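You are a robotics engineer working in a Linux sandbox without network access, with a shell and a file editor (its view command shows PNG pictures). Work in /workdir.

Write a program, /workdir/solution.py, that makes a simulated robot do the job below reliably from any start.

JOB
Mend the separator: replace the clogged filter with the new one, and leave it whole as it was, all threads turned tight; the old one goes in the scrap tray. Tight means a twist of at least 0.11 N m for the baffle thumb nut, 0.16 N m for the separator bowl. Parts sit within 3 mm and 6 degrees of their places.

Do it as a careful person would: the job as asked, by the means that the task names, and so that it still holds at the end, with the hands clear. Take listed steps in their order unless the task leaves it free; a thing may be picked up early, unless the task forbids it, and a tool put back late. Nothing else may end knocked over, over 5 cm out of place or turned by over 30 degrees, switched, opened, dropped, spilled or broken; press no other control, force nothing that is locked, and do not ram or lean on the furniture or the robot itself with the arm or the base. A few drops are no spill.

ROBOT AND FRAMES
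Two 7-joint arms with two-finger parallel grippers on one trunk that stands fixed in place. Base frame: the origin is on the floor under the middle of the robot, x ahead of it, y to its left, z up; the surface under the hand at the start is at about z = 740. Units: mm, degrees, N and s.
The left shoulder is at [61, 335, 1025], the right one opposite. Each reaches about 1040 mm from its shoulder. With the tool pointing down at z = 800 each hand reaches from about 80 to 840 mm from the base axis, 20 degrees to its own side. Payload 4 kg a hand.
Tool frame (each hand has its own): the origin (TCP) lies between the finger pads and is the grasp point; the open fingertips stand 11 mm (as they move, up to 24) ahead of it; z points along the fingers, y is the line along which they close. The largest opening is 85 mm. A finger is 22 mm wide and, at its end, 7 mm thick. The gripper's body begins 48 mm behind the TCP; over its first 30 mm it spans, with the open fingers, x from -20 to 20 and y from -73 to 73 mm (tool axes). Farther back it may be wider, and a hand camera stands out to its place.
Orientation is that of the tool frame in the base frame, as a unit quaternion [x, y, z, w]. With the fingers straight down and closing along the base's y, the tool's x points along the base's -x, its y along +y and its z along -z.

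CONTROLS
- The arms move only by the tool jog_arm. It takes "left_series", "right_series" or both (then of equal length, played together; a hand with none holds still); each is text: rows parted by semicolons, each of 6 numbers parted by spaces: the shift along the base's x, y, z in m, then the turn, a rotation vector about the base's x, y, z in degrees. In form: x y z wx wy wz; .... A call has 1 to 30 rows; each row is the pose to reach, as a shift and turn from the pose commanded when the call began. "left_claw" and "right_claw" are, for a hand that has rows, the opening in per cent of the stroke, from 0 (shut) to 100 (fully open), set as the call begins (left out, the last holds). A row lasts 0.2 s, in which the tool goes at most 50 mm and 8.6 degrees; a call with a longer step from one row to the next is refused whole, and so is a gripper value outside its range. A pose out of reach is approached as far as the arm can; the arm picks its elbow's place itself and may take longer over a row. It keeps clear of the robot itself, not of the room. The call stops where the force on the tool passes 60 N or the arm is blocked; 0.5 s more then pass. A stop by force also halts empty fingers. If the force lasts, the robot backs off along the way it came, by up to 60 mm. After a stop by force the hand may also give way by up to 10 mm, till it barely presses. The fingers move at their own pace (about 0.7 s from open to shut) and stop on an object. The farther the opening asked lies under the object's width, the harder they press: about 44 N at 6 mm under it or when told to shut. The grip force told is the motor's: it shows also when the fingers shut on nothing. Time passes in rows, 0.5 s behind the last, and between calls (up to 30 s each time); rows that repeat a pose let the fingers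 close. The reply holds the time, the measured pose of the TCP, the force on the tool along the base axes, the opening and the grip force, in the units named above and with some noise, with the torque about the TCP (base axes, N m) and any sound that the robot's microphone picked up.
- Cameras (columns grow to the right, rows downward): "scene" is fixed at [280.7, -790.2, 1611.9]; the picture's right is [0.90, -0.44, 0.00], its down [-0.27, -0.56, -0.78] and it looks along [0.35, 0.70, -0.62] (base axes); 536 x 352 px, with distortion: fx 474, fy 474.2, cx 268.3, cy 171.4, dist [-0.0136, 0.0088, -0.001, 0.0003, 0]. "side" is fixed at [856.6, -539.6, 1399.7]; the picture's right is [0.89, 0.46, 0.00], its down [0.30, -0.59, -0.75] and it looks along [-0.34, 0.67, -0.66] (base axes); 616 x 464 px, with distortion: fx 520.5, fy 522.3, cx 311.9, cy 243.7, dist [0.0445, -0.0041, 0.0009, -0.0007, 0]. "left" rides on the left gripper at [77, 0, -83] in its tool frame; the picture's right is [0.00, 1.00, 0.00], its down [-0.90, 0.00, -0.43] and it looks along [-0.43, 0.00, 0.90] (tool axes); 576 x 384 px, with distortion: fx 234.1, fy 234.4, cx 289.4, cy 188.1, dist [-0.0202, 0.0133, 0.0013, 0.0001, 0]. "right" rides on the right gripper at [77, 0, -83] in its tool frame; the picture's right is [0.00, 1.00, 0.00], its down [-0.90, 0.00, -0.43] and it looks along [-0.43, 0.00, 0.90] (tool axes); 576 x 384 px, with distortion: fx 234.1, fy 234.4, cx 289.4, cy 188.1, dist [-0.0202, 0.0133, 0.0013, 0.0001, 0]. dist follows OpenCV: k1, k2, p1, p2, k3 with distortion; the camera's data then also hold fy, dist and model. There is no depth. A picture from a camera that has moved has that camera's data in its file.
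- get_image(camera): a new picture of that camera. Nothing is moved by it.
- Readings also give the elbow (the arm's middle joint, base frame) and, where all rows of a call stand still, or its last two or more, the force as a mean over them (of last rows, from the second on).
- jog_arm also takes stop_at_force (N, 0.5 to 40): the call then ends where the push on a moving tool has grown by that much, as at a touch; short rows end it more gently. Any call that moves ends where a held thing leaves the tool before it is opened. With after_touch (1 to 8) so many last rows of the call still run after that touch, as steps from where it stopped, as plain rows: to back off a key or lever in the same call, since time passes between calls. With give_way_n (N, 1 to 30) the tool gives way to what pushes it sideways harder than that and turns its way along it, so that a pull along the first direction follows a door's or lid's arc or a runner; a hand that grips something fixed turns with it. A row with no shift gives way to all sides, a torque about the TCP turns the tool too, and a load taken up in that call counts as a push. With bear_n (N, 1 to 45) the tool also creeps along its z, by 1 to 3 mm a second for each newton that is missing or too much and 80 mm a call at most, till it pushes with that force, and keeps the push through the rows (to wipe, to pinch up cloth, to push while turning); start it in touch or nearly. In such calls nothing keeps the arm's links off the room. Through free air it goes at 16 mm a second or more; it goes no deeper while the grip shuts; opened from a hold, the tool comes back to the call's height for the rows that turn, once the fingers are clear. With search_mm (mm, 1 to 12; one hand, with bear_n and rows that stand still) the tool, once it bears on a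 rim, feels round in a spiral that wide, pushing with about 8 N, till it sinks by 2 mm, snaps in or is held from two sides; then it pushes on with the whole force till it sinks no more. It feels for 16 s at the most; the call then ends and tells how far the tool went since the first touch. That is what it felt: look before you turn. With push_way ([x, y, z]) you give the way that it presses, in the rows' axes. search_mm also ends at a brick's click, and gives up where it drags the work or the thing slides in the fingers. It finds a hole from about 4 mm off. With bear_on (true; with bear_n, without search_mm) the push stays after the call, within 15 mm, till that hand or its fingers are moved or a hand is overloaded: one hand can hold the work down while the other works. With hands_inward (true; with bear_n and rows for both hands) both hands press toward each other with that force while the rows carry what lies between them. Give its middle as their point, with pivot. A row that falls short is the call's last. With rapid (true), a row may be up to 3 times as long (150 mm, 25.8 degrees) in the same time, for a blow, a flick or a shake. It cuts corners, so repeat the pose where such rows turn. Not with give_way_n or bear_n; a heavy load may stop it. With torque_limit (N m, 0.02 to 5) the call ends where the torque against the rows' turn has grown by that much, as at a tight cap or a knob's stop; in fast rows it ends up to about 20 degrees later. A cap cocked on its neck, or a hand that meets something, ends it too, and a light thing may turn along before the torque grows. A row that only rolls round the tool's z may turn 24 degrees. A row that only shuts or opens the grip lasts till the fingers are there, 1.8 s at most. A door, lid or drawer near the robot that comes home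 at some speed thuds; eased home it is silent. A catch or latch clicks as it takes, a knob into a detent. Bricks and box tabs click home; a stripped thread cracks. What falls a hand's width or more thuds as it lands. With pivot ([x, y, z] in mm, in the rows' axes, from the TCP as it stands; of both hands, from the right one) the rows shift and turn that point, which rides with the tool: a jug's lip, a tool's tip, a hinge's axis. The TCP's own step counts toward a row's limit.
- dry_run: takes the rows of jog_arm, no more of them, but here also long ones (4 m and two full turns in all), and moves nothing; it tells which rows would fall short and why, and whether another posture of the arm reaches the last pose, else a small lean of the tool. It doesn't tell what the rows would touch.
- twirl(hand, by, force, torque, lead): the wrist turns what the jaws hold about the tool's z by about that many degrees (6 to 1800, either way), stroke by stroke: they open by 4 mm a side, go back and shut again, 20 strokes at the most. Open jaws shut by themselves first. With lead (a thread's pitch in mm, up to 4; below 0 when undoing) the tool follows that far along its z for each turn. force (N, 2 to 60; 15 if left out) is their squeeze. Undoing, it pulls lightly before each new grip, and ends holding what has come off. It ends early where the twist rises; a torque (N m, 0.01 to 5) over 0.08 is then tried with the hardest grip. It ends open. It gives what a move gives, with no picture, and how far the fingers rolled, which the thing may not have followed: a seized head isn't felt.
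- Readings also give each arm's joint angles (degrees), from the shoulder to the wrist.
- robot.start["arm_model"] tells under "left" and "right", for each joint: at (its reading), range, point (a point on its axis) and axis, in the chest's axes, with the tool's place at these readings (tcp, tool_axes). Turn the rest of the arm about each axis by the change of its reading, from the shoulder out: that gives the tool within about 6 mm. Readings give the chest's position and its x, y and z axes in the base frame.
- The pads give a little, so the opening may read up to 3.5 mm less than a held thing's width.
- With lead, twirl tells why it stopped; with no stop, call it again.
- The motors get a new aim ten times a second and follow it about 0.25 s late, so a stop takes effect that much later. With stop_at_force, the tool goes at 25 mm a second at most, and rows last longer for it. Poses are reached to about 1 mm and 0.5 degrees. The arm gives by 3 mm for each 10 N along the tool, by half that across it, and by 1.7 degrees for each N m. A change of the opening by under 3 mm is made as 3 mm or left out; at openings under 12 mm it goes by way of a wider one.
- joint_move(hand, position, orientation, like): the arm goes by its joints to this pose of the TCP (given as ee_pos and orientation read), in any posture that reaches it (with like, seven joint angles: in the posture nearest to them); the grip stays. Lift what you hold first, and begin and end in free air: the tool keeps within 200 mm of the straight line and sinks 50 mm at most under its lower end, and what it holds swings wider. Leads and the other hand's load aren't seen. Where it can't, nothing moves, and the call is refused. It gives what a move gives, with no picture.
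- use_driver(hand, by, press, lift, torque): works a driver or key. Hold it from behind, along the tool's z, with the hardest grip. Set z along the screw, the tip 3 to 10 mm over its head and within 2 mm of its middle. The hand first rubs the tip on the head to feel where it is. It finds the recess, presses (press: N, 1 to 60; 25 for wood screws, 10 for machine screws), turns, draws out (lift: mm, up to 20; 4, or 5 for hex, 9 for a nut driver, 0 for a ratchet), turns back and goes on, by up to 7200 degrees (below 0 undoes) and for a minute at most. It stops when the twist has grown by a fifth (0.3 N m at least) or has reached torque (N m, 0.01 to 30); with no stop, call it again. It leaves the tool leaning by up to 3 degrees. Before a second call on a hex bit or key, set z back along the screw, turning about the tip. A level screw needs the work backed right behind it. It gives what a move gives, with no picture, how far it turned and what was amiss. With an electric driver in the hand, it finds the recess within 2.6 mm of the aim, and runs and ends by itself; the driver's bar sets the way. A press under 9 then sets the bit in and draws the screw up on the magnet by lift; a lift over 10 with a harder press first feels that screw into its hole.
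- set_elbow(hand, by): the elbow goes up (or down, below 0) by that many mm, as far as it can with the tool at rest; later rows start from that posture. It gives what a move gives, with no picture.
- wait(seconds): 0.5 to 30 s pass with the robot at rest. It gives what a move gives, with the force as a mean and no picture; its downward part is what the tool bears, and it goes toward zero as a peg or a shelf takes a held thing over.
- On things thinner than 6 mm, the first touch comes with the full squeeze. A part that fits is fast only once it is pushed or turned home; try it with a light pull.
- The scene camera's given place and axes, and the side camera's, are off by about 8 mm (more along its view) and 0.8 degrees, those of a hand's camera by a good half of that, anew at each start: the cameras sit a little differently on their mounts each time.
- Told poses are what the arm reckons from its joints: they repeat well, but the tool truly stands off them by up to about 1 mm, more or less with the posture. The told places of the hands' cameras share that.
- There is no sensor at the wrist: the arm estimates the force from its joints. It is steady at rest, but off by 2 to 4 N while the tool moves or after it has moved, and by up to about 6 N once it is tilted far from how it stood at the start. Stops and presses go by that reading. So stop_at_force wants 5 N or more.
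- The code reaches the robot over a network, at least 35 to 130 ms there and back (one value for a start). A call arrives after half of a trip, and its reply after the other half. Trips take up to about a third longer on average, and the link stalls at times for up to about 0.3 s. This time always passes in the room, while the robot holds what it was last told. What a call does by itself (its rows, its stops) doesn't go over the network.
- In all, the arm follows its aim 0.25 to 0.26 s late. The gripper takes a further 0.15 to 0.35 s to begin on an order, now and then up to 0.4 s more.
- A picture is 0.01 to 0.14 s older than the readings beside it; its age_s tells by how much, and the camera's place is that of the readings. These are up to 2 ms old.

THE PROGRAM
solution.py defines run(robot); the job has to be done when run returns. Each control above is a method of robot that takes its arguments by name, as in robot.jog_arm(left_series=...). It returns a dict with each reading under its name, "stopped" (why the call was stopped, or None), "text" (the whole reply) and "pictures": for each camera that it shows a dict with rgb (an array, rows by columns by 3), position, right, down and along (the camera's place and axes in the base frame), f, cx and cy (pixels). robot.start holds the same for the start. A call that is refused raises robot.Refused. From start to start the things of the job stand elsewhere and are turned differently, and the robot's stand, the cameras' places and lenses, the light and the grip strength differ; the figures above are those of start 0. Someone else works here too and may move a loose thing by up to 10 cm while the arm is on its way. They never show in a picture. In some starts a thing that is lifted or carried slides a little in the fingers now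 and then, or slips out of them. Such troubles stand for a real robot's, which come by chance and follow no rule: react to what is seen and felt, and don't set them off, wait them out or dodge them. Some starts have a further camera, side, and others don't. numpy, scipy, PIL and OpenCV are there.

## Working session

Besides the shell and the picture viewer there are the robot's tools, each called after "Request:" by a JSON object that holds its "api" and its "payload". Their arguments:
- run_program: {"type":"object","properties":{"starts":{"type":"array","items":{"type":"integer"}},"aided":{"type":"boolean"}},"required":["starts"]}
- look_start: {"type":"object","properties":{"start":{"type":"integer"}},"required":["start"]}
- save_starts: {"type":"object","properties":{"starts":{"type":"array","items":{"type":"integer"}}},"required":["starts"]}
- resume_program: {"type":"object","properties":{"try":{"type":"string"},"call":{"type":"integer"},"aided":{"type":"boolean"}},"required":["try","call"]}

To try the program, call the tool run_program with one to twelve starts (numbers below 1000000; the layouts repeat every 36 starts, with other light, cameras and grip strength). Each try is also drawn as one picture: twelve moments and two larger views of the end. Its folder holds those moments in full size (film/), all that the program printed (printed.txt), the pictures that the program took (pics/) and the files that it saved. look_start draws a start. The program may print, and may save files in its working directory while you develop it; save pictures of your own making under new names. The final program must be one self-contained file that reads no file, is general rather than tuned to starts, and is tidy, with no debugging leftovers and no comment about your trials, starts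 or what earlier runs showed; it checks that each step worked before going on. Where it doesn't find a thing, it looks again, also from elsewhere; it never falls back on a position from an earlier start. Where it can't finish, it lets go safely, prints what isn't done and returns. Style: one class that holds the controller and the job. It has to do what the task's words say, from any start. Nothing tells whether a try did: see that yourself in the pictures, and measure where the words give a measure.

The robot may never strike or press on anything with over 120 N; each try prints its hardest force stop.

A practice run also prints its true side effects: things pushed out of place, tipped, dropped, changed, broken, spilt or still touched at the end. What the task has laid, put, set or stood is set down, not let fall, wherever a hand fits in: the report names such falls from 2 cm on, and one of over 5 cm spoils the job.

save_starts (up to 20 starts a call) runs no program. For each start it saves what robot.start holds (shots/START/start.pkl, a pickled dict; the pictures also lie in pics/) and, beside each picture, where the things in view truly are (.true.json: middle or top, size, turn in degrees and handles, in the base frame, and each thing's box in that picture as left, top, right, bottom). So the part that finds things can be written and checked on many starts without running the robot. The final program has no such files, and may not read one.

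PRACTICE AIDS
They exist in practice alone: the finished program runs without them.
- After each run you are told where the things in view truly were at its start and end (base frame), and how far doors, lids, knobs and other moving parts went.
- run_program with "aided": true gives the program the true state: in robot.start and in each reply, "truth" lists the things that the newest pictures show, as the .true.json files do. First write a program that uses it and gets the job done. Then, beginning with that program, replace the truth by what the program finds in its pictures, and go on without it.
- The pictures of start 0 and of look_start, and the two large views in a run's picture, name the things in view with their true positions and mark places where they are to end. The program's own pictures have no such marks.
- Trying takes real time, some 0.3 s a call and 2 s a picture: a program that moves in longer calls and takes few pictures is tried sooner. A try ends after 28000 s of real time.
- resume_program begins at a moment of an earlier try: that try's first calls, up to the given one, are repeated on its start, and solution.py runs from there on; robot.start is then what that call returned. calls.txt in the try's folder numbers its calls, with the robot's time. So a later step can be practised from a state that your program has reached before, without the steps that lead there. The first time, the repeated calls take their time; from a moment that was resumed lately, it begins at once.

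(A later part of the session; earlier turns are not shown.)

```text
truly, at the start (base frame, mm): new filter middle [714.0, 50.0, 761.0], turned -76.0 degrees; baffle thumb nut middle [615.0, 50.0, 826.0], turned -90.0 degrees; separator bowl middle [615.0, 50.0, 820.0], turned -90.0 degrees; clogged filter middle [615.0, 50.0, 807.0], turned -90.0 degrees; trap scrap top [615.0, 280.0, 752.0], turned -90.0 degrees; scrap tray middle [615.0, 280.0, 759.0], turned -90.0 degrees; separator head middle [615.0, 50.0, 790.0], turned -90.0 degrees; separator project board middle [605.0, 50.0, 752.0], turned -90.0 degrees
truly, at the end (base frame, mm): new filter middle [714.0, 50.0, 761.0], turned -76.0 degrees; baffle thumb nut middle [615.0, 50.0, 826.0], turned -90.0 degrees; separator bowl middle [615.0, 50.0, 820.0], turned -90.0 degrees; clogged filter middle [615.0, 50.0, 807.0], turned -90.0 degrees; trap scrap top [615.0, 280.0, 752.0], turned -90.0 degrees; separator head middle [615.0, 50.0, 790.0], turned -90.0 degrees; separator project board middle [605.0, 50.0, 752.0], turned -90.0 degrees; scrap tray middle [615.0, 280.0, 759.0], turned -90.0 degrees; separator leaflet middle [882.0, 48.0, 873.0], turned -90.0 degrees; duster middle [481.0, -612.0, 756.0], its own corners [[423.0, -676.0, 741.0], [383.0, -604.0, 743.0], [568.0, -593.0, 741.0], [547.0, -681.0, 741.0]], 27% lying open
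3.7, 95.5, 72.3, 55.7, 91.8] []
4 [614.7  49.6 873.5] [5.7, 62.8, -59.3, 57.6, 50.5, 82.1, 127.4] []
5 [614.9  49.9 873.1] [29.9, 50.9, 7.5, 59.1, -6.3, 70.5, 67.1] []
6 [614.9  49.1 873.6] [51.4, 62.2, 66.2, 61.2, -54.7, 84.7, 2.5] []
7 [615.   49.3 873.4] [53.6, 67.5, 78.7, 61.0, -64.8, 91.3, -84.5] []
8 [615.   49.7 835.1] [54.2, 70.5, 78.0, 63.7, -67.2, 88.2, -82.7] []
9 [615.5  50.2 835.6] [32.9, 53.3, 14.1, 62.1, -12.4, 65.9, -18.8] []
10 [615.7  50.2 835.5] [6.5, 63.5, -52.9, 60.1, 47.0, 75.8, 38.5] []
11 [614.8  49.5 834.9] [3.6, 69.3, -67.9, 60.1, 61.0, 82.8, 122.9] []
left hand would fall short: row 1 (row 1: joint 4 at its end (1 is at the shoulder); short by 92.0 mm and 0.0 degrees; no clear posture reaches the last pose from here; it does with the tool turned by [0.0, -30.0, 0.0] degrees about the base axes)
{'stopped': None, 'text': 'every row is in reach', 'every row is in reach': '', 'truth': [{'name': 'new filter', 'centre': [714.0, 50.0, 761.0], 'size': [22.0, 22.0, 26.0], 'yaw': -76.0, 'tilt': 0, 'foot_top_z': [748.0, 774.0]}, {'name': 'baffle thumb nut', 'centre': [615.0, 50.0, 826.0], 'size': [26.0, 26.0, 12.0], 'yaw': -90.0, 'tilt': 0, 'foot_top_z': [820.0, 832.0]}, {'name': 'separator bowl', 'centre': [615.0, 50.0, 820.0], 'size': [43.0, 43.0, 71.0], 'yaw': -90.0, 'tilt': 0, 'foot_top_z': [784.0, 855.0]}, {'name': 'clogged filter', 'centre': [615.0, 50.0, 807.0], 'size': [22.0, 22.0, 26.0], 'yaw': -90.0, 'tilt': 0, 'foot_top_z': [794.0, 820.0]}, {'name': 'trap scrap', 'top': [615.0, 280.0, 752.0], 'size': [114.0, 84.0], 'yaw': -90.0}, {'name': 'separator head', 'centre': [615.0, 50.0, 790.0], 'size': [86.0, 44.0, 84.0], 'yaw': -90.0, 'tilt': 0, 'foot_top_z': [748.0, 832.0]}, {'name': 'separator project board', 'centre': [605.0, 50.0, 752.0], 'size':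 [800.0, 300.0, 24.0], 'yaw': -90.0, 'tilt': 0, 'foot_top_z': [740.0, 764.0]}, {'name': 'scrap tray', 'centre': [615.0, 280.0, 759.0], 'size': [120.0, 90.0, 22.0], 'yaw': -90.0, 'tilt': 0, 'foot_top_z': [748.0, 770.0]}, {'name': 'separator leaflet', 'centre': [882.0, 48.0, 873.0], 'size': [420.0, 193.0, 265.0], 'yaw': -90.0, 'tilt': 0, 'foot_top_z': [740.0, 1005.0]}, {'name': 'duster', 'centre': [481.0, -612.0, 756.0], 'corners': [[383.0, -604.0, 743.0], [414.0, -685.0, 760.0], [572.0, -671.0, 743.0], [584.0, -538.0, 742.0]], 'top_z': 801.0, 'own_corners': [[423.0, -676.0, 741.0], [383.0, -604.0, 743.0], [568.0, -593.0, 741.0], [547.0, -681.0, 741.0]], 'lies_open': 0.27}], 'pictures': {}}

start 6: the program ran to its end; ended at 28 s after 28 calls; force stops 0; side effects: none; picture: runs/013_start6/film.png
truly, at the start (base frame, mm): new filter middle [767.0, -262.0, 761.0], turned 150.0 degrees; baffle thumb nut middle [715.0, -100.0, 826.0], turned -90.0 degrees; separator bowl middle [715.0, -100.0, 820.0], turned -90.0 degrees; clogged filter middle [715.0, -100.0, 807.0], turned -90.0 degrees; trap scrap top [715.0, 130.0, 752.0], turned -90.0 degrees; separator head middle [715.0, -100.0, 790.0], turned -90.0 degrees; scrap tray middle [715.0, 130.0, 759.0], turned -90.0 degrees; separator project board middle [705.0, -100.0, 752.0], turned -90.0 degrees
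truly, at the end (base frame, mm): new filter middle [767.0, -262.0, 761.0], turned 150.0 degrees; baffle thumb nut middle [715.0, -100.0, 826.0], turned -90.0 degrees; separator bowl middle [715.0, -100.0, 820.0], turned -90.0 degrees; clogged filter middle [715.0, -100.0, 807.0], turned -90.0 degrees; trap scrap top [715.0, 130.0, 752.0], turned -90.0 degrees; separator head middle [715.0, -100.0, 790.0], turned -90.0 degrees; separator project board middle [705.0, -100.0, 752.0], turned -90.0 degrees; scrap tray middle [715.0, 130.0, 759.0], turned -90.0 degrees; separator leaflet middle [984.0, -85.0, 873.0], turned -88.0 degrees
 [708.3 -98.8 874.2] [39.8, 76.6, 95.5, 42.9, -85.0, 100.0, -175.3] ['right hand out of reach, approached as far as the arm can: row 1 (row 1: joint 7 at its end (1 is at the shoulder); short by 1.0 mm and 18.0 degrees)']
6 [707.1 -98.4 874. ] [40.1, 76.6, 95.5, 43.4, -84.9, 100.0, -175.6] ['right hand out of reach, approached as far as the arm can: row 1 (row 1: joint 7 at its end (1 is at the shoulder); short by 1.0 mm and 18.0 degrees)']
7 [706.6 -97.5 874.1] [40.2, 76.6, 95.5, 43.4, -84.8, 100.0, -175.7] ['right hand out of reach, approached as far as the arm can: row 1 (row 1: joint 7 at its end (1 is at the shoulder); short by 1.0 mm and 18.0 degrees)']
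8 [ 715.3 -100.5  834.5] [40.0, 79.4, 93.3, 44.5, -85.3, 96.2, -174.9] []
9 [ 715.4 -100.3  835.3] [35.2, 78.3, 88.9, 38.7, -85.7, 98.7, -86.7] []
10 [ 714.7 -100.4  834.3] [29.3, 79.1, 88.2, 22.2, -84.4, 103.3, -6.9] []
11 [714.8 -99.9 834.7] [35.4, 79.2, 91.0, 31.4, -81.5, 100.0, 87.2] []
right hand would fall short: row 1 (row 1: joint 4 at its end (1 is at the shoulder); short by 172.0 mm and 0.0 degrees; no clear posture reaches the last pose from here)
{'stopped': None, 'text': 'every row is in reach', 'every row is in reach': '', 'truth': [{'name': 'new filter', 'centre': [767.0, -262.0, 761.0], 'size': [22.0, 22.0, 26.0], 'yaw': 150.0, 'tilt': 0, 'foot_top_z': [748.0, 774.0]}, {'name': 'baffle thumb nut', 'centre': [715.0, -100.0, 826.0], 'size': [26.0, 26.0, 12.0], 'yaw': -90.0, 'tilt': 0, 'foot_top_z': [820.0, 832.0]}, {'name': 'separator bowl', 'centre': [715.0, -100.0, 820.0], 'size': [43.0, 43.0, 71.0], 'yaw': -90.0, 'tilt': 0, 'foot_top_z': [784.0, 855.0]}, {'name': 'clogged filter', 'centre': [715.0, -100.0, 807.0], 'size': [22.0, 22.0, 26.0], 'yaw': -90.0, 'tilt': 0, 'foot_top_z': [794.0, 820.0]}, {'name': 'trap scrap', 'top': [715.0, 130.0, 752.0], 'size': [114.0, 84.0], 'yaw': -90.0}, {'name': 'separator head', 'centre': [715.0, -100.0, 790.0], 'size': [86.0, 44.0, 84.0], 'yaw': -90.0, 'tilt': 0, 'foot_top_z': [748.0, 832.0]}, {'name': 'separator project board', 'centre': [705.0, -100.0, 752.0], 'size': [800.0, 300.0, 24.0], 'yaw': -90.0, 'tilt': 0, 'foot_top_z': [740.0, 764.0]}, {'name': 'scrap tray', 'centre': [715.0, 130.0, 759.0], 'size': [120.0, 90.0, 22.0], 'yaw': -90.0, 'tilt': 0, 'foot_top_z': [748.0, 770.0]}, {'name': 'separator leaflet', 'centre': [984.0, -85.0, 873.0], 'size': [420.0, 193.0, 265.0], 'yaw': -88.0, 'tilt': 0, 'foot_top_z': [740.0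, 1005.0]}], 'pictures': {}}

start 7: the program ran to its end; ended at 28 s after 28 calls; force stops 0; side effects: none; picture: runs/013_start7/film.png
truly, at the start (base frame, mm): new filter middle [677.0, -14.0, 761.0], turned 134.0 degrees; baffle thumb nut middle [615.0, 0.0, 826.0], turned -90.0 degrees; separator bowl middle [615.0, 0.0, 820.0], turned -90.0 degrees; clogged filter middle [615.0, 0.0, 807.0], turned -90.0 degrees; trap scrap top [615.0, 230.0, 752.0], turned -90.0 degrees; separator head middle [615.0, 0.0, 790.0], turned -90.0 degrees; separator project board middle [605.0, 0.0, 752.0], turned -90.0 degrees; scrap tray middle [615.0, 230.0, 759.0], turned -90.0 degrees
truly, at the end (base frame, mm): new filter middle [677.0, -14.0, 761.0], turned 134.0 degrees; baffle thumb nut middle [615.0, 0.0, 826.0], turned -90.0 degrees; separator bowl middle [615.0, 0.0, 820.0], turned -90.0 degrees; clogged filter middle [615.0, 0.0, 807.0], turned -90.0 degrees; trap scrap top [615.0, 230.0, 752.0], turned -90.0 degrees; separator head middle [615.0, 0.0, 790.0], turned -90.0 degrees; separator project board middle [605.0, 0.0, 752.0], turned -90.0 degrees; scrap tray middle [615.0, 230.0, 759.0], turned -90.0 degrees; separator leaflet middle [891.0, 1.0, 873.0], turned -88.0 degrees; duster middle [481.0, -662.0, 756.0], its own corners [[423.0, -726.0, 741.0], [383.0, -654.0, 743.0], [568.0, -643.0, 741.0], [547.0, -731.0, 741.0]], 27% lying open
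1, 36.3, 37.5, 112.5] []
4 [ 6.146e+02 -7.000e-01  8.735e+02] [22.6, 56.5, -22.2, 50.8, 19.1, 75.4, 139.9] []
5 [614.5  -0.9 874. ] [47.3, 59.2, 46.4, 52.4, -39.0, 81.0, 78.4] []
6 [ 6.146e+02 -4.000e-01  8.735e+02] [52.1, 64.8, 66.1, 52.7, -55.8, 88.1, -5.4] []
7 [ 6.149e+02 -2.000e-01  8.736e+02] [54.0, 68.9, 77.7, 52.8, -65.8, 93.2, -92.5] []
8 [ 6.146e+02 -3.000e-01  8.353e+02] [54.7, 71.2, 75.8, 56.0, -66.6, 89.1, -90.9] []
9 [615.3  -0.  835.7] [35.7, 57.0, 13.0, 53.8, -11.3, 70.5, -24.4] []
10 [6.153e+02 1.000e-01 8.349e+02] [13.0, 66.0, -53.1, 53.1, 48.4, 78.7, 36.3] []
11 [6.153e+02 3.000e-01 8.346e+02] [10.5, 70.5, -65.9, 52.7, 59.7, 84.0, 123.1] []
left hand would fall short: row 1 (row 1: joint 4 at its end (1 is at the shoulder); short by 114.0 mm and 0.0 degrees; no clear posture reaches the last pose from here)
{'stopped': None, 'text': 'every row is in reach', 'every row is in reach': '', 'truth': [{'name': 'new filter', 'centre': [677.0, -14.0, 761.0], 'size': [22.0, 22.0, 26.0], 'yaw': 134.0, 'tilt': 0, 'foot_top_z': [748.0, 774.0]}, {'name': 'baffle thumb nut', 'centre': [615.0, 0.0, 826.0], 'size': [26.0, 26.0, 12.0], 'yaw': -90.0, 'tilt': 0, 'foot_top_z': [820.0, 832.0]}, {'name': 'separator bowl', 'centre': [615.0, 0.0, 820.0], 'size': [43.0, 43.0, 71.0], 'yaw': -90.0, 'tilt': 0, 'foot_top_z': [784.0, 855.0]}, {'name': 'clogged filter', 'centre': [615.0, 0.0, 807.0], 'size': [22.0, 22.0, 26.0], 'yaw': -90.0, 'tilt': 0, 'foot_top_z': [794.0, 820.0]}, {'name': 'trap scrap', 'top': [615.0, 230.0, 752.0], 'size': [114.0, 84.0], 'yaw': -90.0}, {'name': 'separator head', 'centre': [615.0, 0.0, 790.0], 'size': [86.0, 44.0, 84.0], 'yaw': -90.0, 'tilt': 0, 'foot_top_z': [748.0, 832.0]}, {'name': 'separator project board', 'centre': [605.0, 0.0, 752.0], 'size':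 [800.0, 300.0, 24.0], 'yaw': -90.0, 'tilt': 0, 'foot_top_z': [740.0, 764.0]}, {'name': 'scrap tray', 'centre': [615.0, 230.0, 759.0], 'size': [120.0, 90.0, 22.0], 'yaw': -90.0, 'tilt': 0, 'foot_top_z': [748.0, 770.0]}, {'name': 'separator leaflet', 'centre': [891.0, 1.0, 873.0], 'size': [420.0, 193.0, 265.0], 'yaw': -88.0, 'tilt': 0, 'foot_top_z': [740.0, 1005.0]}, {'name': 'duster', 'centre': [481.0, -662.0, 756.0], 'corners': [[383.0, -654.0, 743.0], [414.0, -735.0, 760.0], [572.0, -721.0, 743.0], [584.0, -588.0, 742.0]], 'top_z': 801.0, 'own_corners': [[423.0, -726.0, 741.0], [383.0, -654.0, 743.0], [568.0, -643.0, 741.0], [547.0, -731.0, 741.0]], 'lies_open': 0.27}], 'pictures': {}}

start 8: the program ran to its end; ended at 27 s after 28 calls; force stops 0; side effects: none; picture: runs/013_start8/film.png
truly, at the start (base frame, mm): new filter middle [672.0, -27.0, 761.0], turned 80.0 degrees; baffle thumb nut middle [715.0, -100.0, 826.0], turned -90.0 degrees; separator bowl middle [715.0, -100.0, 820.0], turned -90.0 degrees; clogged filter middle [715.0, -100.0, 807.0], turned -90.0 degrees; trap scrap top [715.0, 130.0, 752.0], turned -90.0 degrees; separator head middle [715.0, -100.0, 790.0], turned -90.0 degrees; scrap tray middle [715.0, 130.0, 759.0], turned -90.0 degrees; separator project board middle [705.0, -100.0, 752.0], turned -90.0 degrees
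truly, at the end (base frame, mm): new filter middle [672.0, -27.0, 761.0], turned 80.0 degrees; baffle thumb nut middle [715.0, -100.0, 826.0], turned -90.0 degrees; separator bowl middle [715.0, -100.0, 820.0], turned -90.0 degrees; clogged filter middle [715.0, -100.0, 807.0], turned -90.0 degrees; trap scrap top [715.0, 130.0, 752.0], turned -90.0 degrees; separator head middle [715.0, -100.0, 790.0], turned -90.0 degrees; separator project board middle [705.0, -100.0, 752.0], turned -90.0 degrees; separator leaflet middle [971.0, -137.0, 873.0], turned -91.0 degrees; scrap tray middle [715.0, 130.0, 759.0], turned -90.0 degrees
0 [ 584.6 -100.   979.7] [2.9, 46.9, -48.4, 61.2, 33.3, 84.6, 135.8] []
1 [655.4 -30.2 900.5] [15.2, 62.8, -43.3, 38.8, 37.6, 87.2, 139.2] []
2 [ 654.7 -169.9  900.3] [-2.9, 56.0, -46.3, 57.7, 37.6, 79.2, 144.5] []
3 [675.1 -99.6 879.3] [5.9, 47.3, -36.0, 82.1, 55.6, 46.5, 116.4] []
4 [ 715.8 -100.9  874.6] [10.7, 68.5, -42.9, 29.0, 39.1, 89.0, 149.9] []
5 [ 715.2 -100.4  873.8] [23.9, 64.5, 20.2, 30.6, -18.0, 86.2, 75.9] []
6 [ 715.  -100.3  873.9] [28.3, 67.2, 43.6, 29.3, -39.5, 90.9, -8.6] []
7 [ 714.8 -100.4  874.2] [29.8, 68.1, 52.2, 30.2, -47.5, 92.3, -96.5] []
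8 [ 715.9 -100.2  835.2] [31.3, 70.4, 53.7, 34.1, -49.7, 88.2, -94.3] []
9 [ 715.9 -100.4  835.5] [17.4, 66.8, -8.5, 32.1, 8.4, 81.7, -21.8] []
10 [ 715.4 -100.2  835.6] [10.4, 69.9, -40.6, 33.0, 38.5, 84.1, 58.9] []
11 [715.6 -99.7 835.3] [7.5, 74.1, -60.9, 32.3, 57.2, 88.8, 144.8] []
right hand would fall short: row 1 (row 1: joint 4 at its end (1 is at the shoulder); short by 172.0 mm and 0.0 degrees; no clear posture reaches the last pose from here)
{'stopped': None, 'text': 'every row is in reach', 'every row is in reach': '', 'truth': [{'name': 'new filter', 'centre': [672.0, -27.0, 761.0], 'size': [22.0, 22.0, 26.0], 'yaw': 80.0, 'tilt': 0, 'foot_top_z': [748.0, 774.0]}, {'name': 'baffle thumb nut', 'centre': [715.0, -100.0, 826.0], 'size': [26.0, 26.0, 12.0], 'yaw': -90.0, 'tilt': 0, 'foot_top_z': [820.0, 832.0]}, {'name': 'separator bowl', 'centre': [715.0, -100.0, 820.0], 'size': [43.0, 43.0, 71.0], 'yaw': -90.0, 'tilt': 0, 'foot_top_z': [784.0, 855.0]}, {'name': 'clogged filter', 'centre': [715.0, -100.0, 807.0], 'size': [22.0, 22.0, 26.0], 'yaw': -90.0, 'tilt': 0, 'foot_top_z': [794.0, 820.0]}, {'name': 'trap scrap', 'top': [715.0, 130.0, 752.0], 'size': [114.0, 84.0], 'yaw': -90.0}, {'name': 'separator head', 'centre': [715.0, -100.0, 790.0], 'size': [86.0, 44.0, 84.0], 'yaw': -90.0, 'tilt': 0, 'foot_top_z': [748.0, 832.0]}, {'name': 'separator project board', 'centre': [705.0, -100.0, 752.0], 'size': [800.0, 300.0, 24.0], 'yaw': -90.0, 'tilt': 0, 'foot_top_z': [740.0, 764.0]}, {'name': 'separator leaflet', 'centre': [971.0, -137.0, 873.0], 'size': [420.0, 193.0, 265.0], 'yaw': -91.0, 'tilt': 0, 'foot_top_z': [740.0, 1005.0]}, {'name': 'scrap tray', 'centre': [715.0, 130.0, 759.0], 'size': [120.0, 90.0, 22.0], 'yaw': -90.0, 'tilt': 0, 'foot_top_z': [748.0, 770.0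]}], 'pictures': {}}

start 10: the program ran to its end; ended at 27 s after 28 calls; force stops 0; side effects: none; picture: runs/013_start10/film.png
truly, at the start (base frame, mm): new filter middle [699.0, -101.0, 761.0], turned -77.0 degrees; baffle thumb nut middle [615.0, 0.0, 826.0], turned -90.0 degrees; separator bowl middle [615.0, 0.0, 820.0], turned -90.0 degrees; clogged filter middle [615.0, 0.0, 807.0], turned -90.0 degrees; trap scrap top [615.0, 230.0, 752.0], turned -90.0 degrees; separator head middle [615.0, 0.0, 790.0], turned -90.0 degrees; separator project board middle [605.0, 0.0, 752.0], turned -90.0 degrees; scrap tray middle [615.0, 230.0, 759.0], turned -90.0 degrees
truly, at the end (base frame, mm): new filter middle [699.0, -101.0, 761.0], turned -77.0 degrees; baffle thumb nut middle [615.0, 0.0, 826.0], turned -90.0 degrees; separator bowl middle [615.0, 0.0, 820.0], turned -90.0 degrees; clogged filter middle [615.0, 0.0, 807.0], turned -90.0 degrees; trap scrap top [615.0, 230.0, 752.0], turned -90.0 degrees; separator head middle [615.0, 0.0, 790.0], turned -90.0 degrees; separator project board middle [605.0, 0.0, 752.0], turned -90.0 degrees; scrap tray middle [615.0, 230.0, 759.0], turned -90.0 degrees; separator leaflet middle [888.0, 79.0, 873.0], turned -90.0 degrees; duster middle [481.0, -662.0, 756.0], its own corners [[423.0, -726.0, 741.0], [383.0, -654.0, 743.0], [568.0, -643.0, 741.0], [547.0, -731.0, 741.0]], 27% lying open
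]
4 [ 6.148e+02 -8.000e-01  8.740e+02] [21.9, 56.9, -24.5, 50.5, 21.2, 76.1, 139.1] []
5 [ 6.147e+02 -6.000e-01  8.736e+02] [46.4, 58.7, 44.0, 52.2, -37.1, 80.4, 77.5] []
6 [ 6.145e+02 -5.000e-01  8.736e+02] [50.8, 62.8, 60.1, 52.7, -50.9, 85.7, -7.1] []
7 [6.150e+02 2.000e-01 8.738e+02] [53.4, 67.1, 73.2, 53.1, -61.9, 91.0, -93.3] []
8 [6.15e+02 1.00e-01 8.35e+02] [54.0, 69.5, 71.4, 55.9, -62.8, 86.9, -91.9] []
9 [ 6.152e+02 -8.000e-01  8.359e+02] [33.7, 56.7, 7.9, 53.9, -7.3, 69.8, -26.4] []
10 [ 6.152e+02 -7.000e-01  8.352e+02] [12.0, 67.7, -58.1, 52.6, 52.6, 80.7, 35.4] []
11 [6.149e+02 2.000e-01 8.343e+02] [9.9, 72.1, -70.2, 52.8, 63.7, 85.8, 121.5] []
left hand would fall short: row 1 (row 1: joint 4 at its end (1 is at the shoulder); short by 117.0 mm and 0.0 degrees; no clear posture reaches the last pose from here)
{'stopped': None, 'text': 'every row is in reach', 'every row is in reach': '', 'truth': [{'name': 'new filter', 'centre': [699.0, -101.0, 761.0], 'size': [22.0, 22.0, 26.0], 'yaw': -77.0, 'tilt': 0, 'foot_top_z': [748.0, 774.0]}, {'name': 'baffle thumb nut', 'centre': [615.0, 0.0, 826.0], 'size': [26.0, 26.0, 12.0], 'yaw': -90.0, 'tilt': 0, 'foot_top_z': [820.0, 832.0]}, {'name': 'separator bowl', 'centre': [615.0, 0.0, 820.0], 'size': [43.0, 43.0, 71.0], 'yaw': -90.0, 'tilt': 0, 'foot_top_z': [784.0, 855.0]}, {'name': 'clogged filter', 'centre': [615.0, 0.0, 807.0], 'size': [22.0, 22.0, 26.0], 'yaw': -90.0, 'tilt': 0, 'foot_top_z': [794.0, 820.0]}, {'name': 'trap scrap', 'top': [615.0, 230.0, 752.0], 'size': [114.0, 84.0], 'yaw': -90.0}, {'name': 'separator head', 'centre': [615.0, 0.0, 790.0], 'size': [86.0, 44.0, 84.0], 'yaw': -90.0, 'tilt': 0, 'foot_top_z': [748.0, 832.0]}, {'name': 'separator project board', 'centre': [605.0, 0.0, 752.0], 'size':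 [800.0, 300.0, 24.0], 'yaw': -90.0, 'tilt': 0, 'foot_top_z': [740.0, 764.0]}, {'name': 'scrap tray', 'centre': [615.0, 230.0, 759.0], 'size': [120.0, 90.0, 22.0], 'yaw': -90.0, 'tilt': 0, 'foot_top_z': [748.0, 770.0]}, {'name': 'separator leaflet', 'centre': [888.0, 79.0, 873.0], 'size': [420.0, 193.0, 265.0], 'yaw': -90.0, 'tilt': 0, 'foot_top_z': [740.0, 1005.0]}, {'name': 'duster', 'centre': [481.0, -662.0, 756.0], 'corners': [[383.0, -654.0, 743.0], [414.0, -735.0, 760.0], [572.0, -721.0, 743.0], [584.0, -588.0, 742.0]], 'top_z': 801.0, 'own_corners': [[423.0, -726.0, 741.0], [383.0, -654.0, 743.0], [568.0, -643.0, 741.0], [547.0, -731.0, 741.0]], 'lies_open': 0.27}], 'pictures': {}}

start 17: the program ran to its end; ended at 28 s after 28 calls; force stops 0; side effects: none; picture: runs/013_start17/film.png
truly, at the start (base frame, mm): new filter middle [788.0, -110.0, 761.0], turned -166.0 degrees; baffle thumb nut middle [715.0, -100.0, 826.0], turned -90.0 degrees; separator bowl middle [715.0, -100.0, 820.0], turned -90.0 degrees; clogged filter middle [715.0, -100.0, 807.0], turned -90.0 degrees; trap scrap top [715.0, 130.0, 752.0], turned -90.0 degrees; scrap tray middle [715.0, 130.0, 759.0], turned -90.0 degrees; separator head middle [715.0, -100.0, 790.0], turned -90.0 degrees; separator project board middle [705.0, -100.0, 752.0], turned -90.0 degrees
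truly, at the end (base frame, mm): new filter middle [788.0, -110.0, 761.0], turned -166.0 degrees; baffle thumb nut middle [715.0, -100.0, 826.0], turned -90.0 degrees; separator bowl middle [715.0, -100.0, 820.0], turned -90.0 degrees; clogged filter middle [715.0, -100.0, 807.0], turned -90.0 degrees; trap scrap top [715.0, 130.0, 752.0], turned -90.0 degrees; separator head middle [715.0, -100.0, 790.0], turned -90.0 degrees; separator project board middle [705.0, -100.0, 752.0], turned -90.0 degrees; scrap tray middle [715.0, 130.0, 759.0], turned -90.0 degrees; separator leaflet middle [985.0, -61.0, 873.0], turned -88.0 degrees
0 [ 584.3 -100.2  980.4] [1.6, 48.1, -52.6, 61.3, 36.4, 85.6, 134.1] []
1 [655.8 -30.  899.3] [14.6, 63.7, -47.0, 38.4, 41.0, 88.2, 138.3] []
2 [ 654.8 -170.4  900.4] [-4.0, 57.2, -50.1, 57.5, 40.7, 80.5, 143.0] []
3 [674.7 -99.4 879.7] [3.7, 48.5, -40.4, 82.0, 59.0, 48.4, 114.7] []
4 [ 714.9 -100.3  874.2] [10.4, 69.0, -46.2, 29.2, 42.5, 89.5, 148.6] []
5 [ 715.6 -100.3  874.9] [22.7, 65.0, 15.9, 28.7, -14.3, 87.3, 74.5] []
6 [ 715.2 -100.6  874.2] [27.6, 66.9, 40.9, 29.1, -37.2, 90.6, -9.4] []
7 [ 715.6 -100.3  874.4] [30.1, 68.1, 53.0, 30.6, -48.3, 92.0, -96.2] []
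8 [ 714.5 -100.2  834.9] [31.5, 69.7, 52.1, 35.7, -48.2, 86.9, -94.2] []
9 [ 715.1 -100.2  835.3] [16.7, 66.7, -11.0, 32.7, 10.5, 81.3, -22.8] []
10 [ 714.1 -100.1  834.5] [10.7, 69.7, -38.7, 33.2, 36.6, 83.7, 59.1] []
11 [ 714.9 -100.8  835.6] [7.8, 72.7, -55.4, 33.1, 51.9, 87.0, 145.3] []
right hand would fall short: row 1 (row 1: joint 4 at its end (1 is at the shoulder); short by 172.0 mm and 0.0 degrees; no clear posture reaches the last pose from here)
{'stopped': None, 'text': 'every row is in reach', 'every row is in reach': '', 'truth': [{'name': 'new filter', 'centre': [788.0, -110.0, 761.0], 'size': [22.0, 22.0, 26.0], 'yaw': -166.0, 'tilt': 0, 'foot_top_z': [748.0, 774.0]}, {'name': 'baffle thumb nut', 'centre': [715.0, -100.0, 826.0], 'size': [26.0, 26.0, 12.0], 'yaw': -90.0, 'tilt': 0, 'foot_top_z': [820.0, 832.0]}, {'name': 'separator bowl', 'centre': [715.0, -100.0, 820.0], 'size': [43.0, 43.0, 71.0], 'yaw': -90.0, 'tilt': 0, 'foot_top_z': [784.0, 855.0]}, {'name': 'clogged filter', 'centre': [715.0, -100.0, 807.0], 'size': [22.0, 22.0, 26.0], 'yaw': -90.0, 'tilt': 0, 'foot_top_z': [794.0, 820.0]}, {'name': 'trap scrap', 'top': [715.0, 130.0, 752.0], 'size': [114.0, 84.0], 'yaw': -90.0}, {'name': 'separator head', 'centre': [715.0, -100.0, 790.0], 'size': [86.0, 44.0, 84.0], 'yaw': -90.0, 'tilt': 0, 'foot_top_z': [748.0, 832.0]}, {'name': 'separator project board', 'centre': [705.0, -100.0, 752.0], 'size': [800.0, 300.0, 24.0], 'yaw': -90.0, 'tilt': 0, 'foot_top_z': [740.0, 764.0]}, {'name': 'scrap tray', 'centre': [715.0, 130.0, 759.0], 'size': [120.0, 90.0, 22.0], 'yaw': -90.0, 'tilt': 0, 'foot_top_z': [748.0, 770.0]}, {'name': 'separator leaflet', 'centre': [985.0, -61.0, 873.0], 'size': [420.0, 193.0, 265.0], 'yaw': -88.0, 'tilt': 0, 'foot_top_z': [740.0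, 1005.0]}], 'pictures': {}}

start 22: the program ran to its end; ended at 31 s after 28 calls; force stops 0; side effects: none; picture: runs/013_start22/film.png
truly, at the start (base frame, mm): new filter middle [759.0, 19.0, 761.0], turned -90.0 degrees; baffle thumb nut middle [665.0, 0.0, 826.0], turned -90.0 degrees; separator bowl middle [665.0, 0.0, 820.0], turned -90.0 degrees; clogged filter middle [665.0, 0.0, 807.0], turned -90.0 degrees; trap scrap top [665.0, 230.0, 752.0], turned -90.0 degrees; scrap tray middle [665.0, 230.0, 759.0], turned -90.0 degrees; separator head middle [665.0, 0.0, 790.0], turned -90.0 degrees; separator project board middle [655.0, 0.0, 752.0], turned -90.0 degrees
truly, at the end (base frame, mm): new filter middle [759.0, 19.0, 761.0], turned -90.0 degrees; baffle thumb nut middle [665.0, 0.0, 826.0], turned -90.0 degrees; separator bowl middle [665.0, 0.0, 820.0], turned -90.0 degrees; clogged filter middle [665.0, 0.0, 807.0], turned -90.0 degrees; trap scrap top [665.0, 230.0, 752.0], turned -90.0 degrees; separator head middle [665.0, 0.0, 790.0], turned -90.0 degrees; separator project board middle [655.0, 0.0, 752.0], turned -90.0 degrees; scrap tray middle [665.0, 230.0, 759.0], turned -90.0 degrees; separator leaflet middle [938.0, 11.0, 873.0], turned -91.0 degrees
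[ 5.345e+02 -6.000e-01  9.798e+02] [19.2, 44.2, -35.2, 60.0, 23.9, 82.3, 130.5] []
1 [605.2  70.5 900.1] [10.8, 51.2, -33.7, 61.5, 26.6, 74.3, 138.8] []
2 [605.3 -70.2 900.5] [28.5, 62.4, -31.2, 34.6, 27.4, 87.1, 134.4] []
3 [6.252e+02 1.000e-01 8.803e+02] [25.8, 44.5, -20.5, 80.8, 44.6, 44.4, 112.2] []
4 [ 6.648e+02 -3.000e-01  8.739e+02] [21.8, 66.1, -30.8, 30.9, 28.1, 86.9, 142.8] []
5 [ 6.650e+02 -3.000e-01  8.747e+02] [36.0, 64.9, 32.7, 31.8, -29.4, 88.0, 70.8] []
6 [ 6.653e+02 -1.000e-01  8.730e+02] [39.2, 66.1, 45.9, 33.7, -41.3, 89.0, -15.6] []
7 [6.651e+02 2.000e-01 8.731e+02] [41.4, 68.1, 57.7, 33.7, -51.7, 92.0, -103.3] []
8 [ 6.643e+02 -3.000e-01  8.350e+02] [42.7, 69.9, 56.8, 38.1, -51.7, 87.2, -101.7] []
9 [6.655e+02 1.000e-01 8.353e+02] [27.0, 64.9, -5.6, 36.2, 5.2, 78.9, -29.9] []
10 [ 6.646e+02 -3.000e-01  8.351e+02] [18.9, 69.0, -40.1, 35.5, 37.2, 82.8, 49.4] []
11 [ 6.648e+02 -1.000e-01  8.354e+02] [17.3, 71.3, -51.1, 34.8, 47.8, 85.7, 136.4] []
left hand would fall short: row 1 (row 1: joint 4 at its end (1 is at the shoulder); short by 166.0 mm and 0.0 degrees; no clear posture reaches the last pose from here)
{'stopped': None, 'text': 'every row is in reach', 'every row is in reach': '', 'truth': [{'name': 'new filter', 'centre': [759.0, 19.0, 761.0], 'size': [22.0, 22.0, 26.0], 'yaw': -90.0, 'tilt': 0, 'foot_top_z': [748.0, 774.0]}, {'name': 'baffle thumb nut', 'centre': [665.0, 0.0, 826.0], 'size': [26.0, 26.0, 12.0], 'yaw': -90.0, 'tilt': 0, 'foot_top_z': [820.0, 832.0]}, {'name': 'separator bowl', 'centre': [665.0, 0.0, 820.0], 'size': [43.0, 43.0, 71.0], 'yaw': -90.0, 'tilt': 0, 'foot_top_z': [784.0, 855.0]}, {'name': 'clogged filter', 'centre': [665.0, 0.0, 807.0], 'size': [22.0, 22.0, 26.0], 'yaw': -90.0, 'tilt': 0, 'foot_top_z': [794.0, 820.0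]}, {'name': 'trap scrap', 'top': [665.0, 230.0, 752.0], 'size': [114.0, 84.0], 'yaw': -90.0}, {'name': 'separator head', 'centre': [665.0, 0.0, 790.0], 'size': [86.0, 44.0, 84.0], 'yaw': -90.0, 'tilt': 0, 'foot_top_z': [748.0, 832.0]}, {'name': 'separator project board', 'centre': [655.0, 0.0, 752.0], 'size': [800.0, 300.0, 24.0], 'yaw': -90.0, 'tilt': 0, 'foot_top_z': [740.0, 764.0]}, {'name': 'scrap tray', 'centre': [665.0, 230.0, 759.0], 'size': [120.0, 90.0, 22.0], 'yaw': -90.0, 'tilt': 0, 'foot_top_z': [748.0, 770.0]}, {'name': 'separator leaflet', 'centre': [938.0, 11.0, 873.0], 'size': [420.0, 193.0, 265.0], 'yaw': -91.0, 'tilt': 0, 'foot_top_z': [740.0, 1005.0]}], 'pictures': {}}

start 33: the program ran to its end; ended at 29 s after 28 calls; force stops 0; side effects: none; picture: runs/013_start33/film.png
truly, at the start (base frame, mm): new filter middle [623.0, -208.0, 761.0], turned 78.0 degrees; baffle thumb nut middle [615.0, -150.0, 826.0], turned -90.0 degrees; separator bowl middle [615.0, -150.0, 820.0], turned -90.0 degrees; clogged filter middle [615.0, -150.0, 807.0], turned -90.0 degrees; trap scrap top [615.0, 80.0, 752.0], turned -90.0 degrees; separator head middle [615.0, -150.0, 790.0], turned -90.0 degrees; separator project board middle [605.0, -150.0, 752.0], turned -90.0 degrees; scrap tray middle [615.0, 80.0, 759.0], turned -90.0 degrees
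truly, at the end (base frame, mm): new filter middle [623.0, -208.0, 761.0], turned 78.0 degrees; baffle thumb nut middle [615.0, -150.0, 826.0], turned -90.0 degrees; separator bowl middle [615.0, -150.0, 820.0], turned -90.0 degrees; clogged filter middle [615.0, -150.0, 807.0], turned -90.0 degrees; trap scrap top [615.0, 80.0, 752.0], turned -90.0 degrees; separator head middle [615.0, -150.0, 790.0], turned -90.0 degrees; separator project board middle [605.0, -150.0, 752.0], turned -90.0 degrees; scrap tray middle [615.0, 80.0, 759.0], turned -90.0 degrees; separator leaflet middle [882.0, -164.0, 873.0], turned -91.0 degrees
reach, approached as far as the arm can: row 2 (row 2: joint 7 at its end (1 is at the shoulder); short by 0.0 mm and 16.0 degrees)']
6 [ 615.3 -150.3  874.2] [49.6, 78.9, 104.1, 72.0, -83.5, 106.5, -175.4] ['right hand out of reach, approached as far as the arm can: row 1 (row 1: joint 7 at its end (1 is at the shoulder); short by 0.0 mm and 18.0 degrees)']
7 [ 615.3 -150.3  874.2] [49.6, 78.9, 104.1, 72.0, -83.5, 106.5, -175.4] ['right hand out of reach, approached as far as the arm can: row 1 (row 1: joint 7 at its end (1 is at the shoulder); short by 0.0 mm and 18.0 degrees)']
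8 [ 615.2 -149.5  834.5] [50.6, 80.4, 99.1, 74.5, -83.0, 101.0, -174.7] []
9 [ 615.5 -149.8  836. ] [38.4, 52.9, 42.2, 73.9, -36.3, 66.2, -103.5] []
10 [ 615.7 -150.1  835.1] [4.8, 51.5, -26.7, 71.5, 23.4, 62.4, -53.4] []
11 [ 615.8 -150.1  835.6] [-9.3, 65.9, -67.5, 71.1, 59.5, 78.6, 16.2] []
right hand would fall short: row 1 (row 1: joint 4 at its end (1 is at the shoulder); short by 57.0 mm and 0.0 degrees; no clear posture reaches the last pose from here; it does with the tool turned by [21.0, -21.0, 0.0] degrees about the base axes)
{'stopped': None, 'text': 'every row is in reach', 'every row is in reach': '', 'truth': [{'name': 'new filter', 'centre': [623.0, -208.0, 761.0], 'size': [22.0, 22.0, 26.0], 'yaw': 78.0, 'tilt': 0, 'foot_top_z': [748.0, 774.0]}, {'name': 'baffle thumb nut', 'centre': [615.0, -150.0, 826.0], 'size': [26.0, 26.0, 12.0], 'yaw': -90.0, 'tilt': 0, 'foot_top_z': [820.0, 832.0]}, {'name': 'separator bowl', 'centre': [615.0, -150.0, 820.0], 'size': [43.0, 43.0, 71.0], 'yaw': -90.0, 'tilt': 0, 'foot_top_z': [784.0, 855.0]}, {'name': 'clogged filter', 'centre': [615.0, -150.0, 807.0], 'size': [22.0, 22.0, 26.0], 'yaw': -90.0, 'tilt': 0, 'foot_top_z': [794.0, 820.0]}, {'name': 'trap scrap', 'top': [615.0, 80.0, 752.0], 'size': [114.0, 84.0], 'yaw': -90.0}, {'name': 'separator head', 'centre': [615.0, -150.0, 790.0], 'size': [86.0, 44.0, 84.0], 'yaw': -90.0, 'tilt': 0, 'foot_top_z': [748.0, 832.0]}, {'name': 'separator project board', 'centre': [605.0, -150.0, 752.0], 'size': [800.0, 300.0, 24.0], 'yaw': -90.0, 'tilt': 0, 'foot_top_z': [740.0, 764.0]}, {'name': 'scrap tray', 'centre': [615.0, 80.0, 759.0], 'size': [120.0, 90.0, 22.0], 'yaw': -90.0, 'tilt': 0, 'foot_top_z': [748.0, 770.0]}, {'name': 'separator leaflet', 'centre': [882.0, -164.0, 873.0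], 'size': [420.0, 193.0, 265.0], 'yaw': -91.0, 'tilt': 0, 'foot_top_z': [740.0, 1005.0]}], 'pictures': {}}

start 35: the program ran to its end; ended at 30 s after 28 calls; force stops 0; side effects: none; picture: runs/013_start35/film.png
truly, at the start (base frame, mm): new filter middle [728.0, -71.0, 761.0], turned -169.0 degrees; baffle thumb nut middle [715.0, 50.0, 826.0], turned -90.0 degrees; separator bowl middle [715.0, 50.0, 820.0], turned -90.0 degrees; clogged filter middle [715.0, 50.0, 807.0], turned -90.0 degrees; trap scrap top [715.0, 280.0, 752.0], turned -90.0 degrees; scrap tray middle [715.0, 280.0, 759.0], turned -90.0 degrees; separator head middle [715.0, 50.0, 790.0], turned -90.0 degrees
truly, at the end (base frame, mm): new filter middle [728.0, -71.0, 761.0], turned -169.0 degrees; baffle thumb nut middle [715.0, 50.0, 826.0], turned -90.0 degrees; separator bowl middle [715.0, 50.0, 820.0], turned -90.0 degrees; clogged filter middle [715.0, 50.0, 807.0], turned -90.0 degrees; trap scrap top [715.0, 280.0, 752.0], turned -90.0 degrees; separator head middle [715.0, 50.0, 790.0], turned -90.0 degrees; separator project board middle [705.0, 50.0, 752.0], turned -90.0 degrees; separator leaflet middle [973.0, 66.0, 873.0], turned -89.0 degrees; scrap tray middle [715.0, 280.0, 759.0], turned -90.0 degrees
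0 [584.9  49.9 980.3] [19.1, 44.2, -21.1, 55.4, 14.7, 82.7, 143.6] []
1 [655.2 120.7 899.7] [11.4, 52.7, -20.3, 53.2, 16.5, 76.4, 152.0] []
2 [654.2 -21.1 899.9] [26.6, 64.3, -19.0, 27.2, 17.1, 89.7, 144.8] []
3 [675.6  50.9 880.1] [22.5, 45.1, -13.5, 77.5, 34.5, 41.0, 126.5] []
4 [714.6  50.1 874. ] [20.8, 72.4, -22.6, 13.7, 21.6, 94.9, 154.2] []
5 [714.8  50.  874.5] [25.7, 71.2, 23.2, 14.9, -22.0, 95.0, 70.1] []
6 [714.9  50.5 873.9] [26.6, 71.6, 32.0, 14.7, -30.3, 95.9, -18.9] []
7 [715.3  49.5 874. ] [26.9, 71.9, 35.4, 14.3, -33.5, 96.3, -108.4] []
8 [714.3  50.3 834.9] [29.8, 72.0, 39.9, 23.5, -37.5, 89.5, -104.6] []
9 [714.8  50.  835.4] [20.2, 72.3, -19.6, 21.1, 19.1, 87.8, -26.9] []
10 [715.1  51.  835.2] [18.3, 72.8, -30.1, 21.9, 28.6, 87.8, 61.1] []
11 [715.3  50.7 835. ] [16.3, 75.5, -50.3, 20.8, 47.9, 90.7, 148.1] []
left hand would fall short: row 1 (row 1: joint 4 at its end (1 is at the shoulder); short by 192.0 mm and 0.0 degrees; no clear posture reaches the last pose from here)
{'stopped': None, 'text': 'every row is in reach', 'every row is in reach': '', 'truth': [{'name': 'new filter', 'centre': [728.0, -71.0, 761.0], 'size': [22.0, 22.0, 26.0], 'yaw': -169.0, 'tilt': 0, 'foot_top_z': [748.0, 774.0]}, {'name': 'baffle thumb nut', 'centre': [715.0, 50.0, 826.0], 'size': [26.0, 26.0, 12.0], 'yaw': -90.0, 'tilt': 0, 'foot_top_z': [820.0, 832.0]}, {'name': 'separator bowl', 'centre': [715.0, 50.0, 820.0], 'size': [43.0, 43.0, 71.0], 'yaw': -90.0, 'tilt': 0, 'foot_top_z': [784.0, 855.0]}, {'name': 'clogged filter', 'centre': [715.0, 50.0, 807.0], 'size': [22.0, 22.0, 26.0], 'yaw': -90.0, 'tilt': 0, 'foot_top_z': [794.0, 820.0]}, {'name': 'trap scrap', 'top': [715.0, 280.0, 752.0], 'size': [114.0, 84.0], 'yaw': -90.0}, {'name': 'separator head', 'centre':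 [715.0, 50.0, 790.0], 'size': [86.0, 44.0, 84.0], 'yaw': -90.0, 'tilt': 0, 'foot_top_z': [748.0, 832.0]}, {'name': 'separator project board', 'centre': [705.0, 50.0, 752.0], 'size': [800.0, 300.0, 24.0], 'yaw': -90.0, 'tilt': 0, 'foot_top_z': [740.0, 764.0]}, {'name': 'separator leaflet', 'centre': [973.0, 66.0, 873.0], 'size': [420.0, 193.0, 265.0], 'yaw': -89.0, 'tilt': 0, 'foot_top_z': [740.0, 1005.0]}, {'name': 'scrap tray', 'centre': [715.0, 280.0, 759.0], 'size': [120.0, 90.0, 22.0], 'yaw': -90.0, 'tilt': 0, 'foot_top_z': [748.0, 770.0]}], 'pictures': {}}
```

```bash
cd /workdir; ls runs; cat runs/*_start35/printed.txt | cut -c1-600
```

```text
003_start0
004_start0
005_start0
006_start0
007_start0
008_start0
009_start0
010_start0
011_start0
012_start0
013_start1
013_start10
013_start17
013_start2
013_start22
013_start3
013_start33
013_start35
013_start5
013_start6
013_start7
013_start8
0 [584.9  49.9 980.3] [19.1, 44.2, -21.1, 55.4, 14.7, 82.7, 143.6] []
1 [655.2 120.7 899.7] [11.4, 52.7, -20.3, 53.2, 16.5, 76.4, 152.0] []
2 [654.2 -21.1 899.9] [26.6, 64.3, -19.0, 27.2, 17.1, 89.7, 144.8] []
3 [675.6  50.9 880.1] [22.5, 45.1, -13.5, 77.5, 34.5, 41.0, 126.5] []
4 [714.6  50.1 874. ] [20.8, 72.4, -22.6, 13.7, 21.6, 94.9, 154.2] []
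5 [714.8  50.  874.5] [25.7, 71.2, 23.2, 14.9, -22.0, 95.0, 70.1] []
6 [714.9  50.5 873.9] [26.6, 71.6, 32.0, 14.7, -30.3, 95.9, -18.9] []
7 [715.3  49.5 874. ] [26.9, 71.9, 35.4, 14.3, -33.5, 96.3, -108.4] []
8 [714.3  50.3 834.9] [29.8, 72.0, 39.9, 23.5, -37.5, 89.5, -104.6] []
9 [714.8  50.  835.4] [20.2, 72.3, -19.6, 21.1, 19.1, 87.8, -26.9] []
10 [715.1  51.  835.2] [18.3, 72.8, -30.1, 21.9, 28.6, 87.8, 61.1] []
11 [715.3  50.7 835. ] [16.3, 75.5, -50.3, 20.8, 47.9, 90.7, 148.1] []
left hand would fall short: row 1 (row 1: joint 4 at its end (1 is at the shoulder); short by 192.0 mm and 0.0 degrees; no clear posture reaches the last pose from here)
{'stopped': None, 'text': 'every row is in reach', 'every row is in reach': '', 'truth': [{'name': 'new filter', 'centre': [728.0, -71.0, 761.0], 'size': [22.0, 22.0, 26.0], 'yaw': -169.0, 'tilt': 0, 'foot_top_z': [748.0, 774.0]}, {'name': 'baffle thumb nut', 'centre': [715.0, 50.0, 826.0], 'size': [26.0, 26.0, 12.0], 'yaw': -90.0, 'tilt': 0, 'foot_top_z': [820.0, 832.0]}, {'name': 'separator bowl', 'centre': [715.0, 50.0, 820.0], 'size': [43.0, 43.0, 71.0], 'yaw': -90.0, 'tilt': 0, 'foot_top_z': [784.0, 855.0]}, {'name': 'clogged filter', 'centre': [715.0, 50.0, 807.0], 'size': [22.0, 22.0, 2
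```

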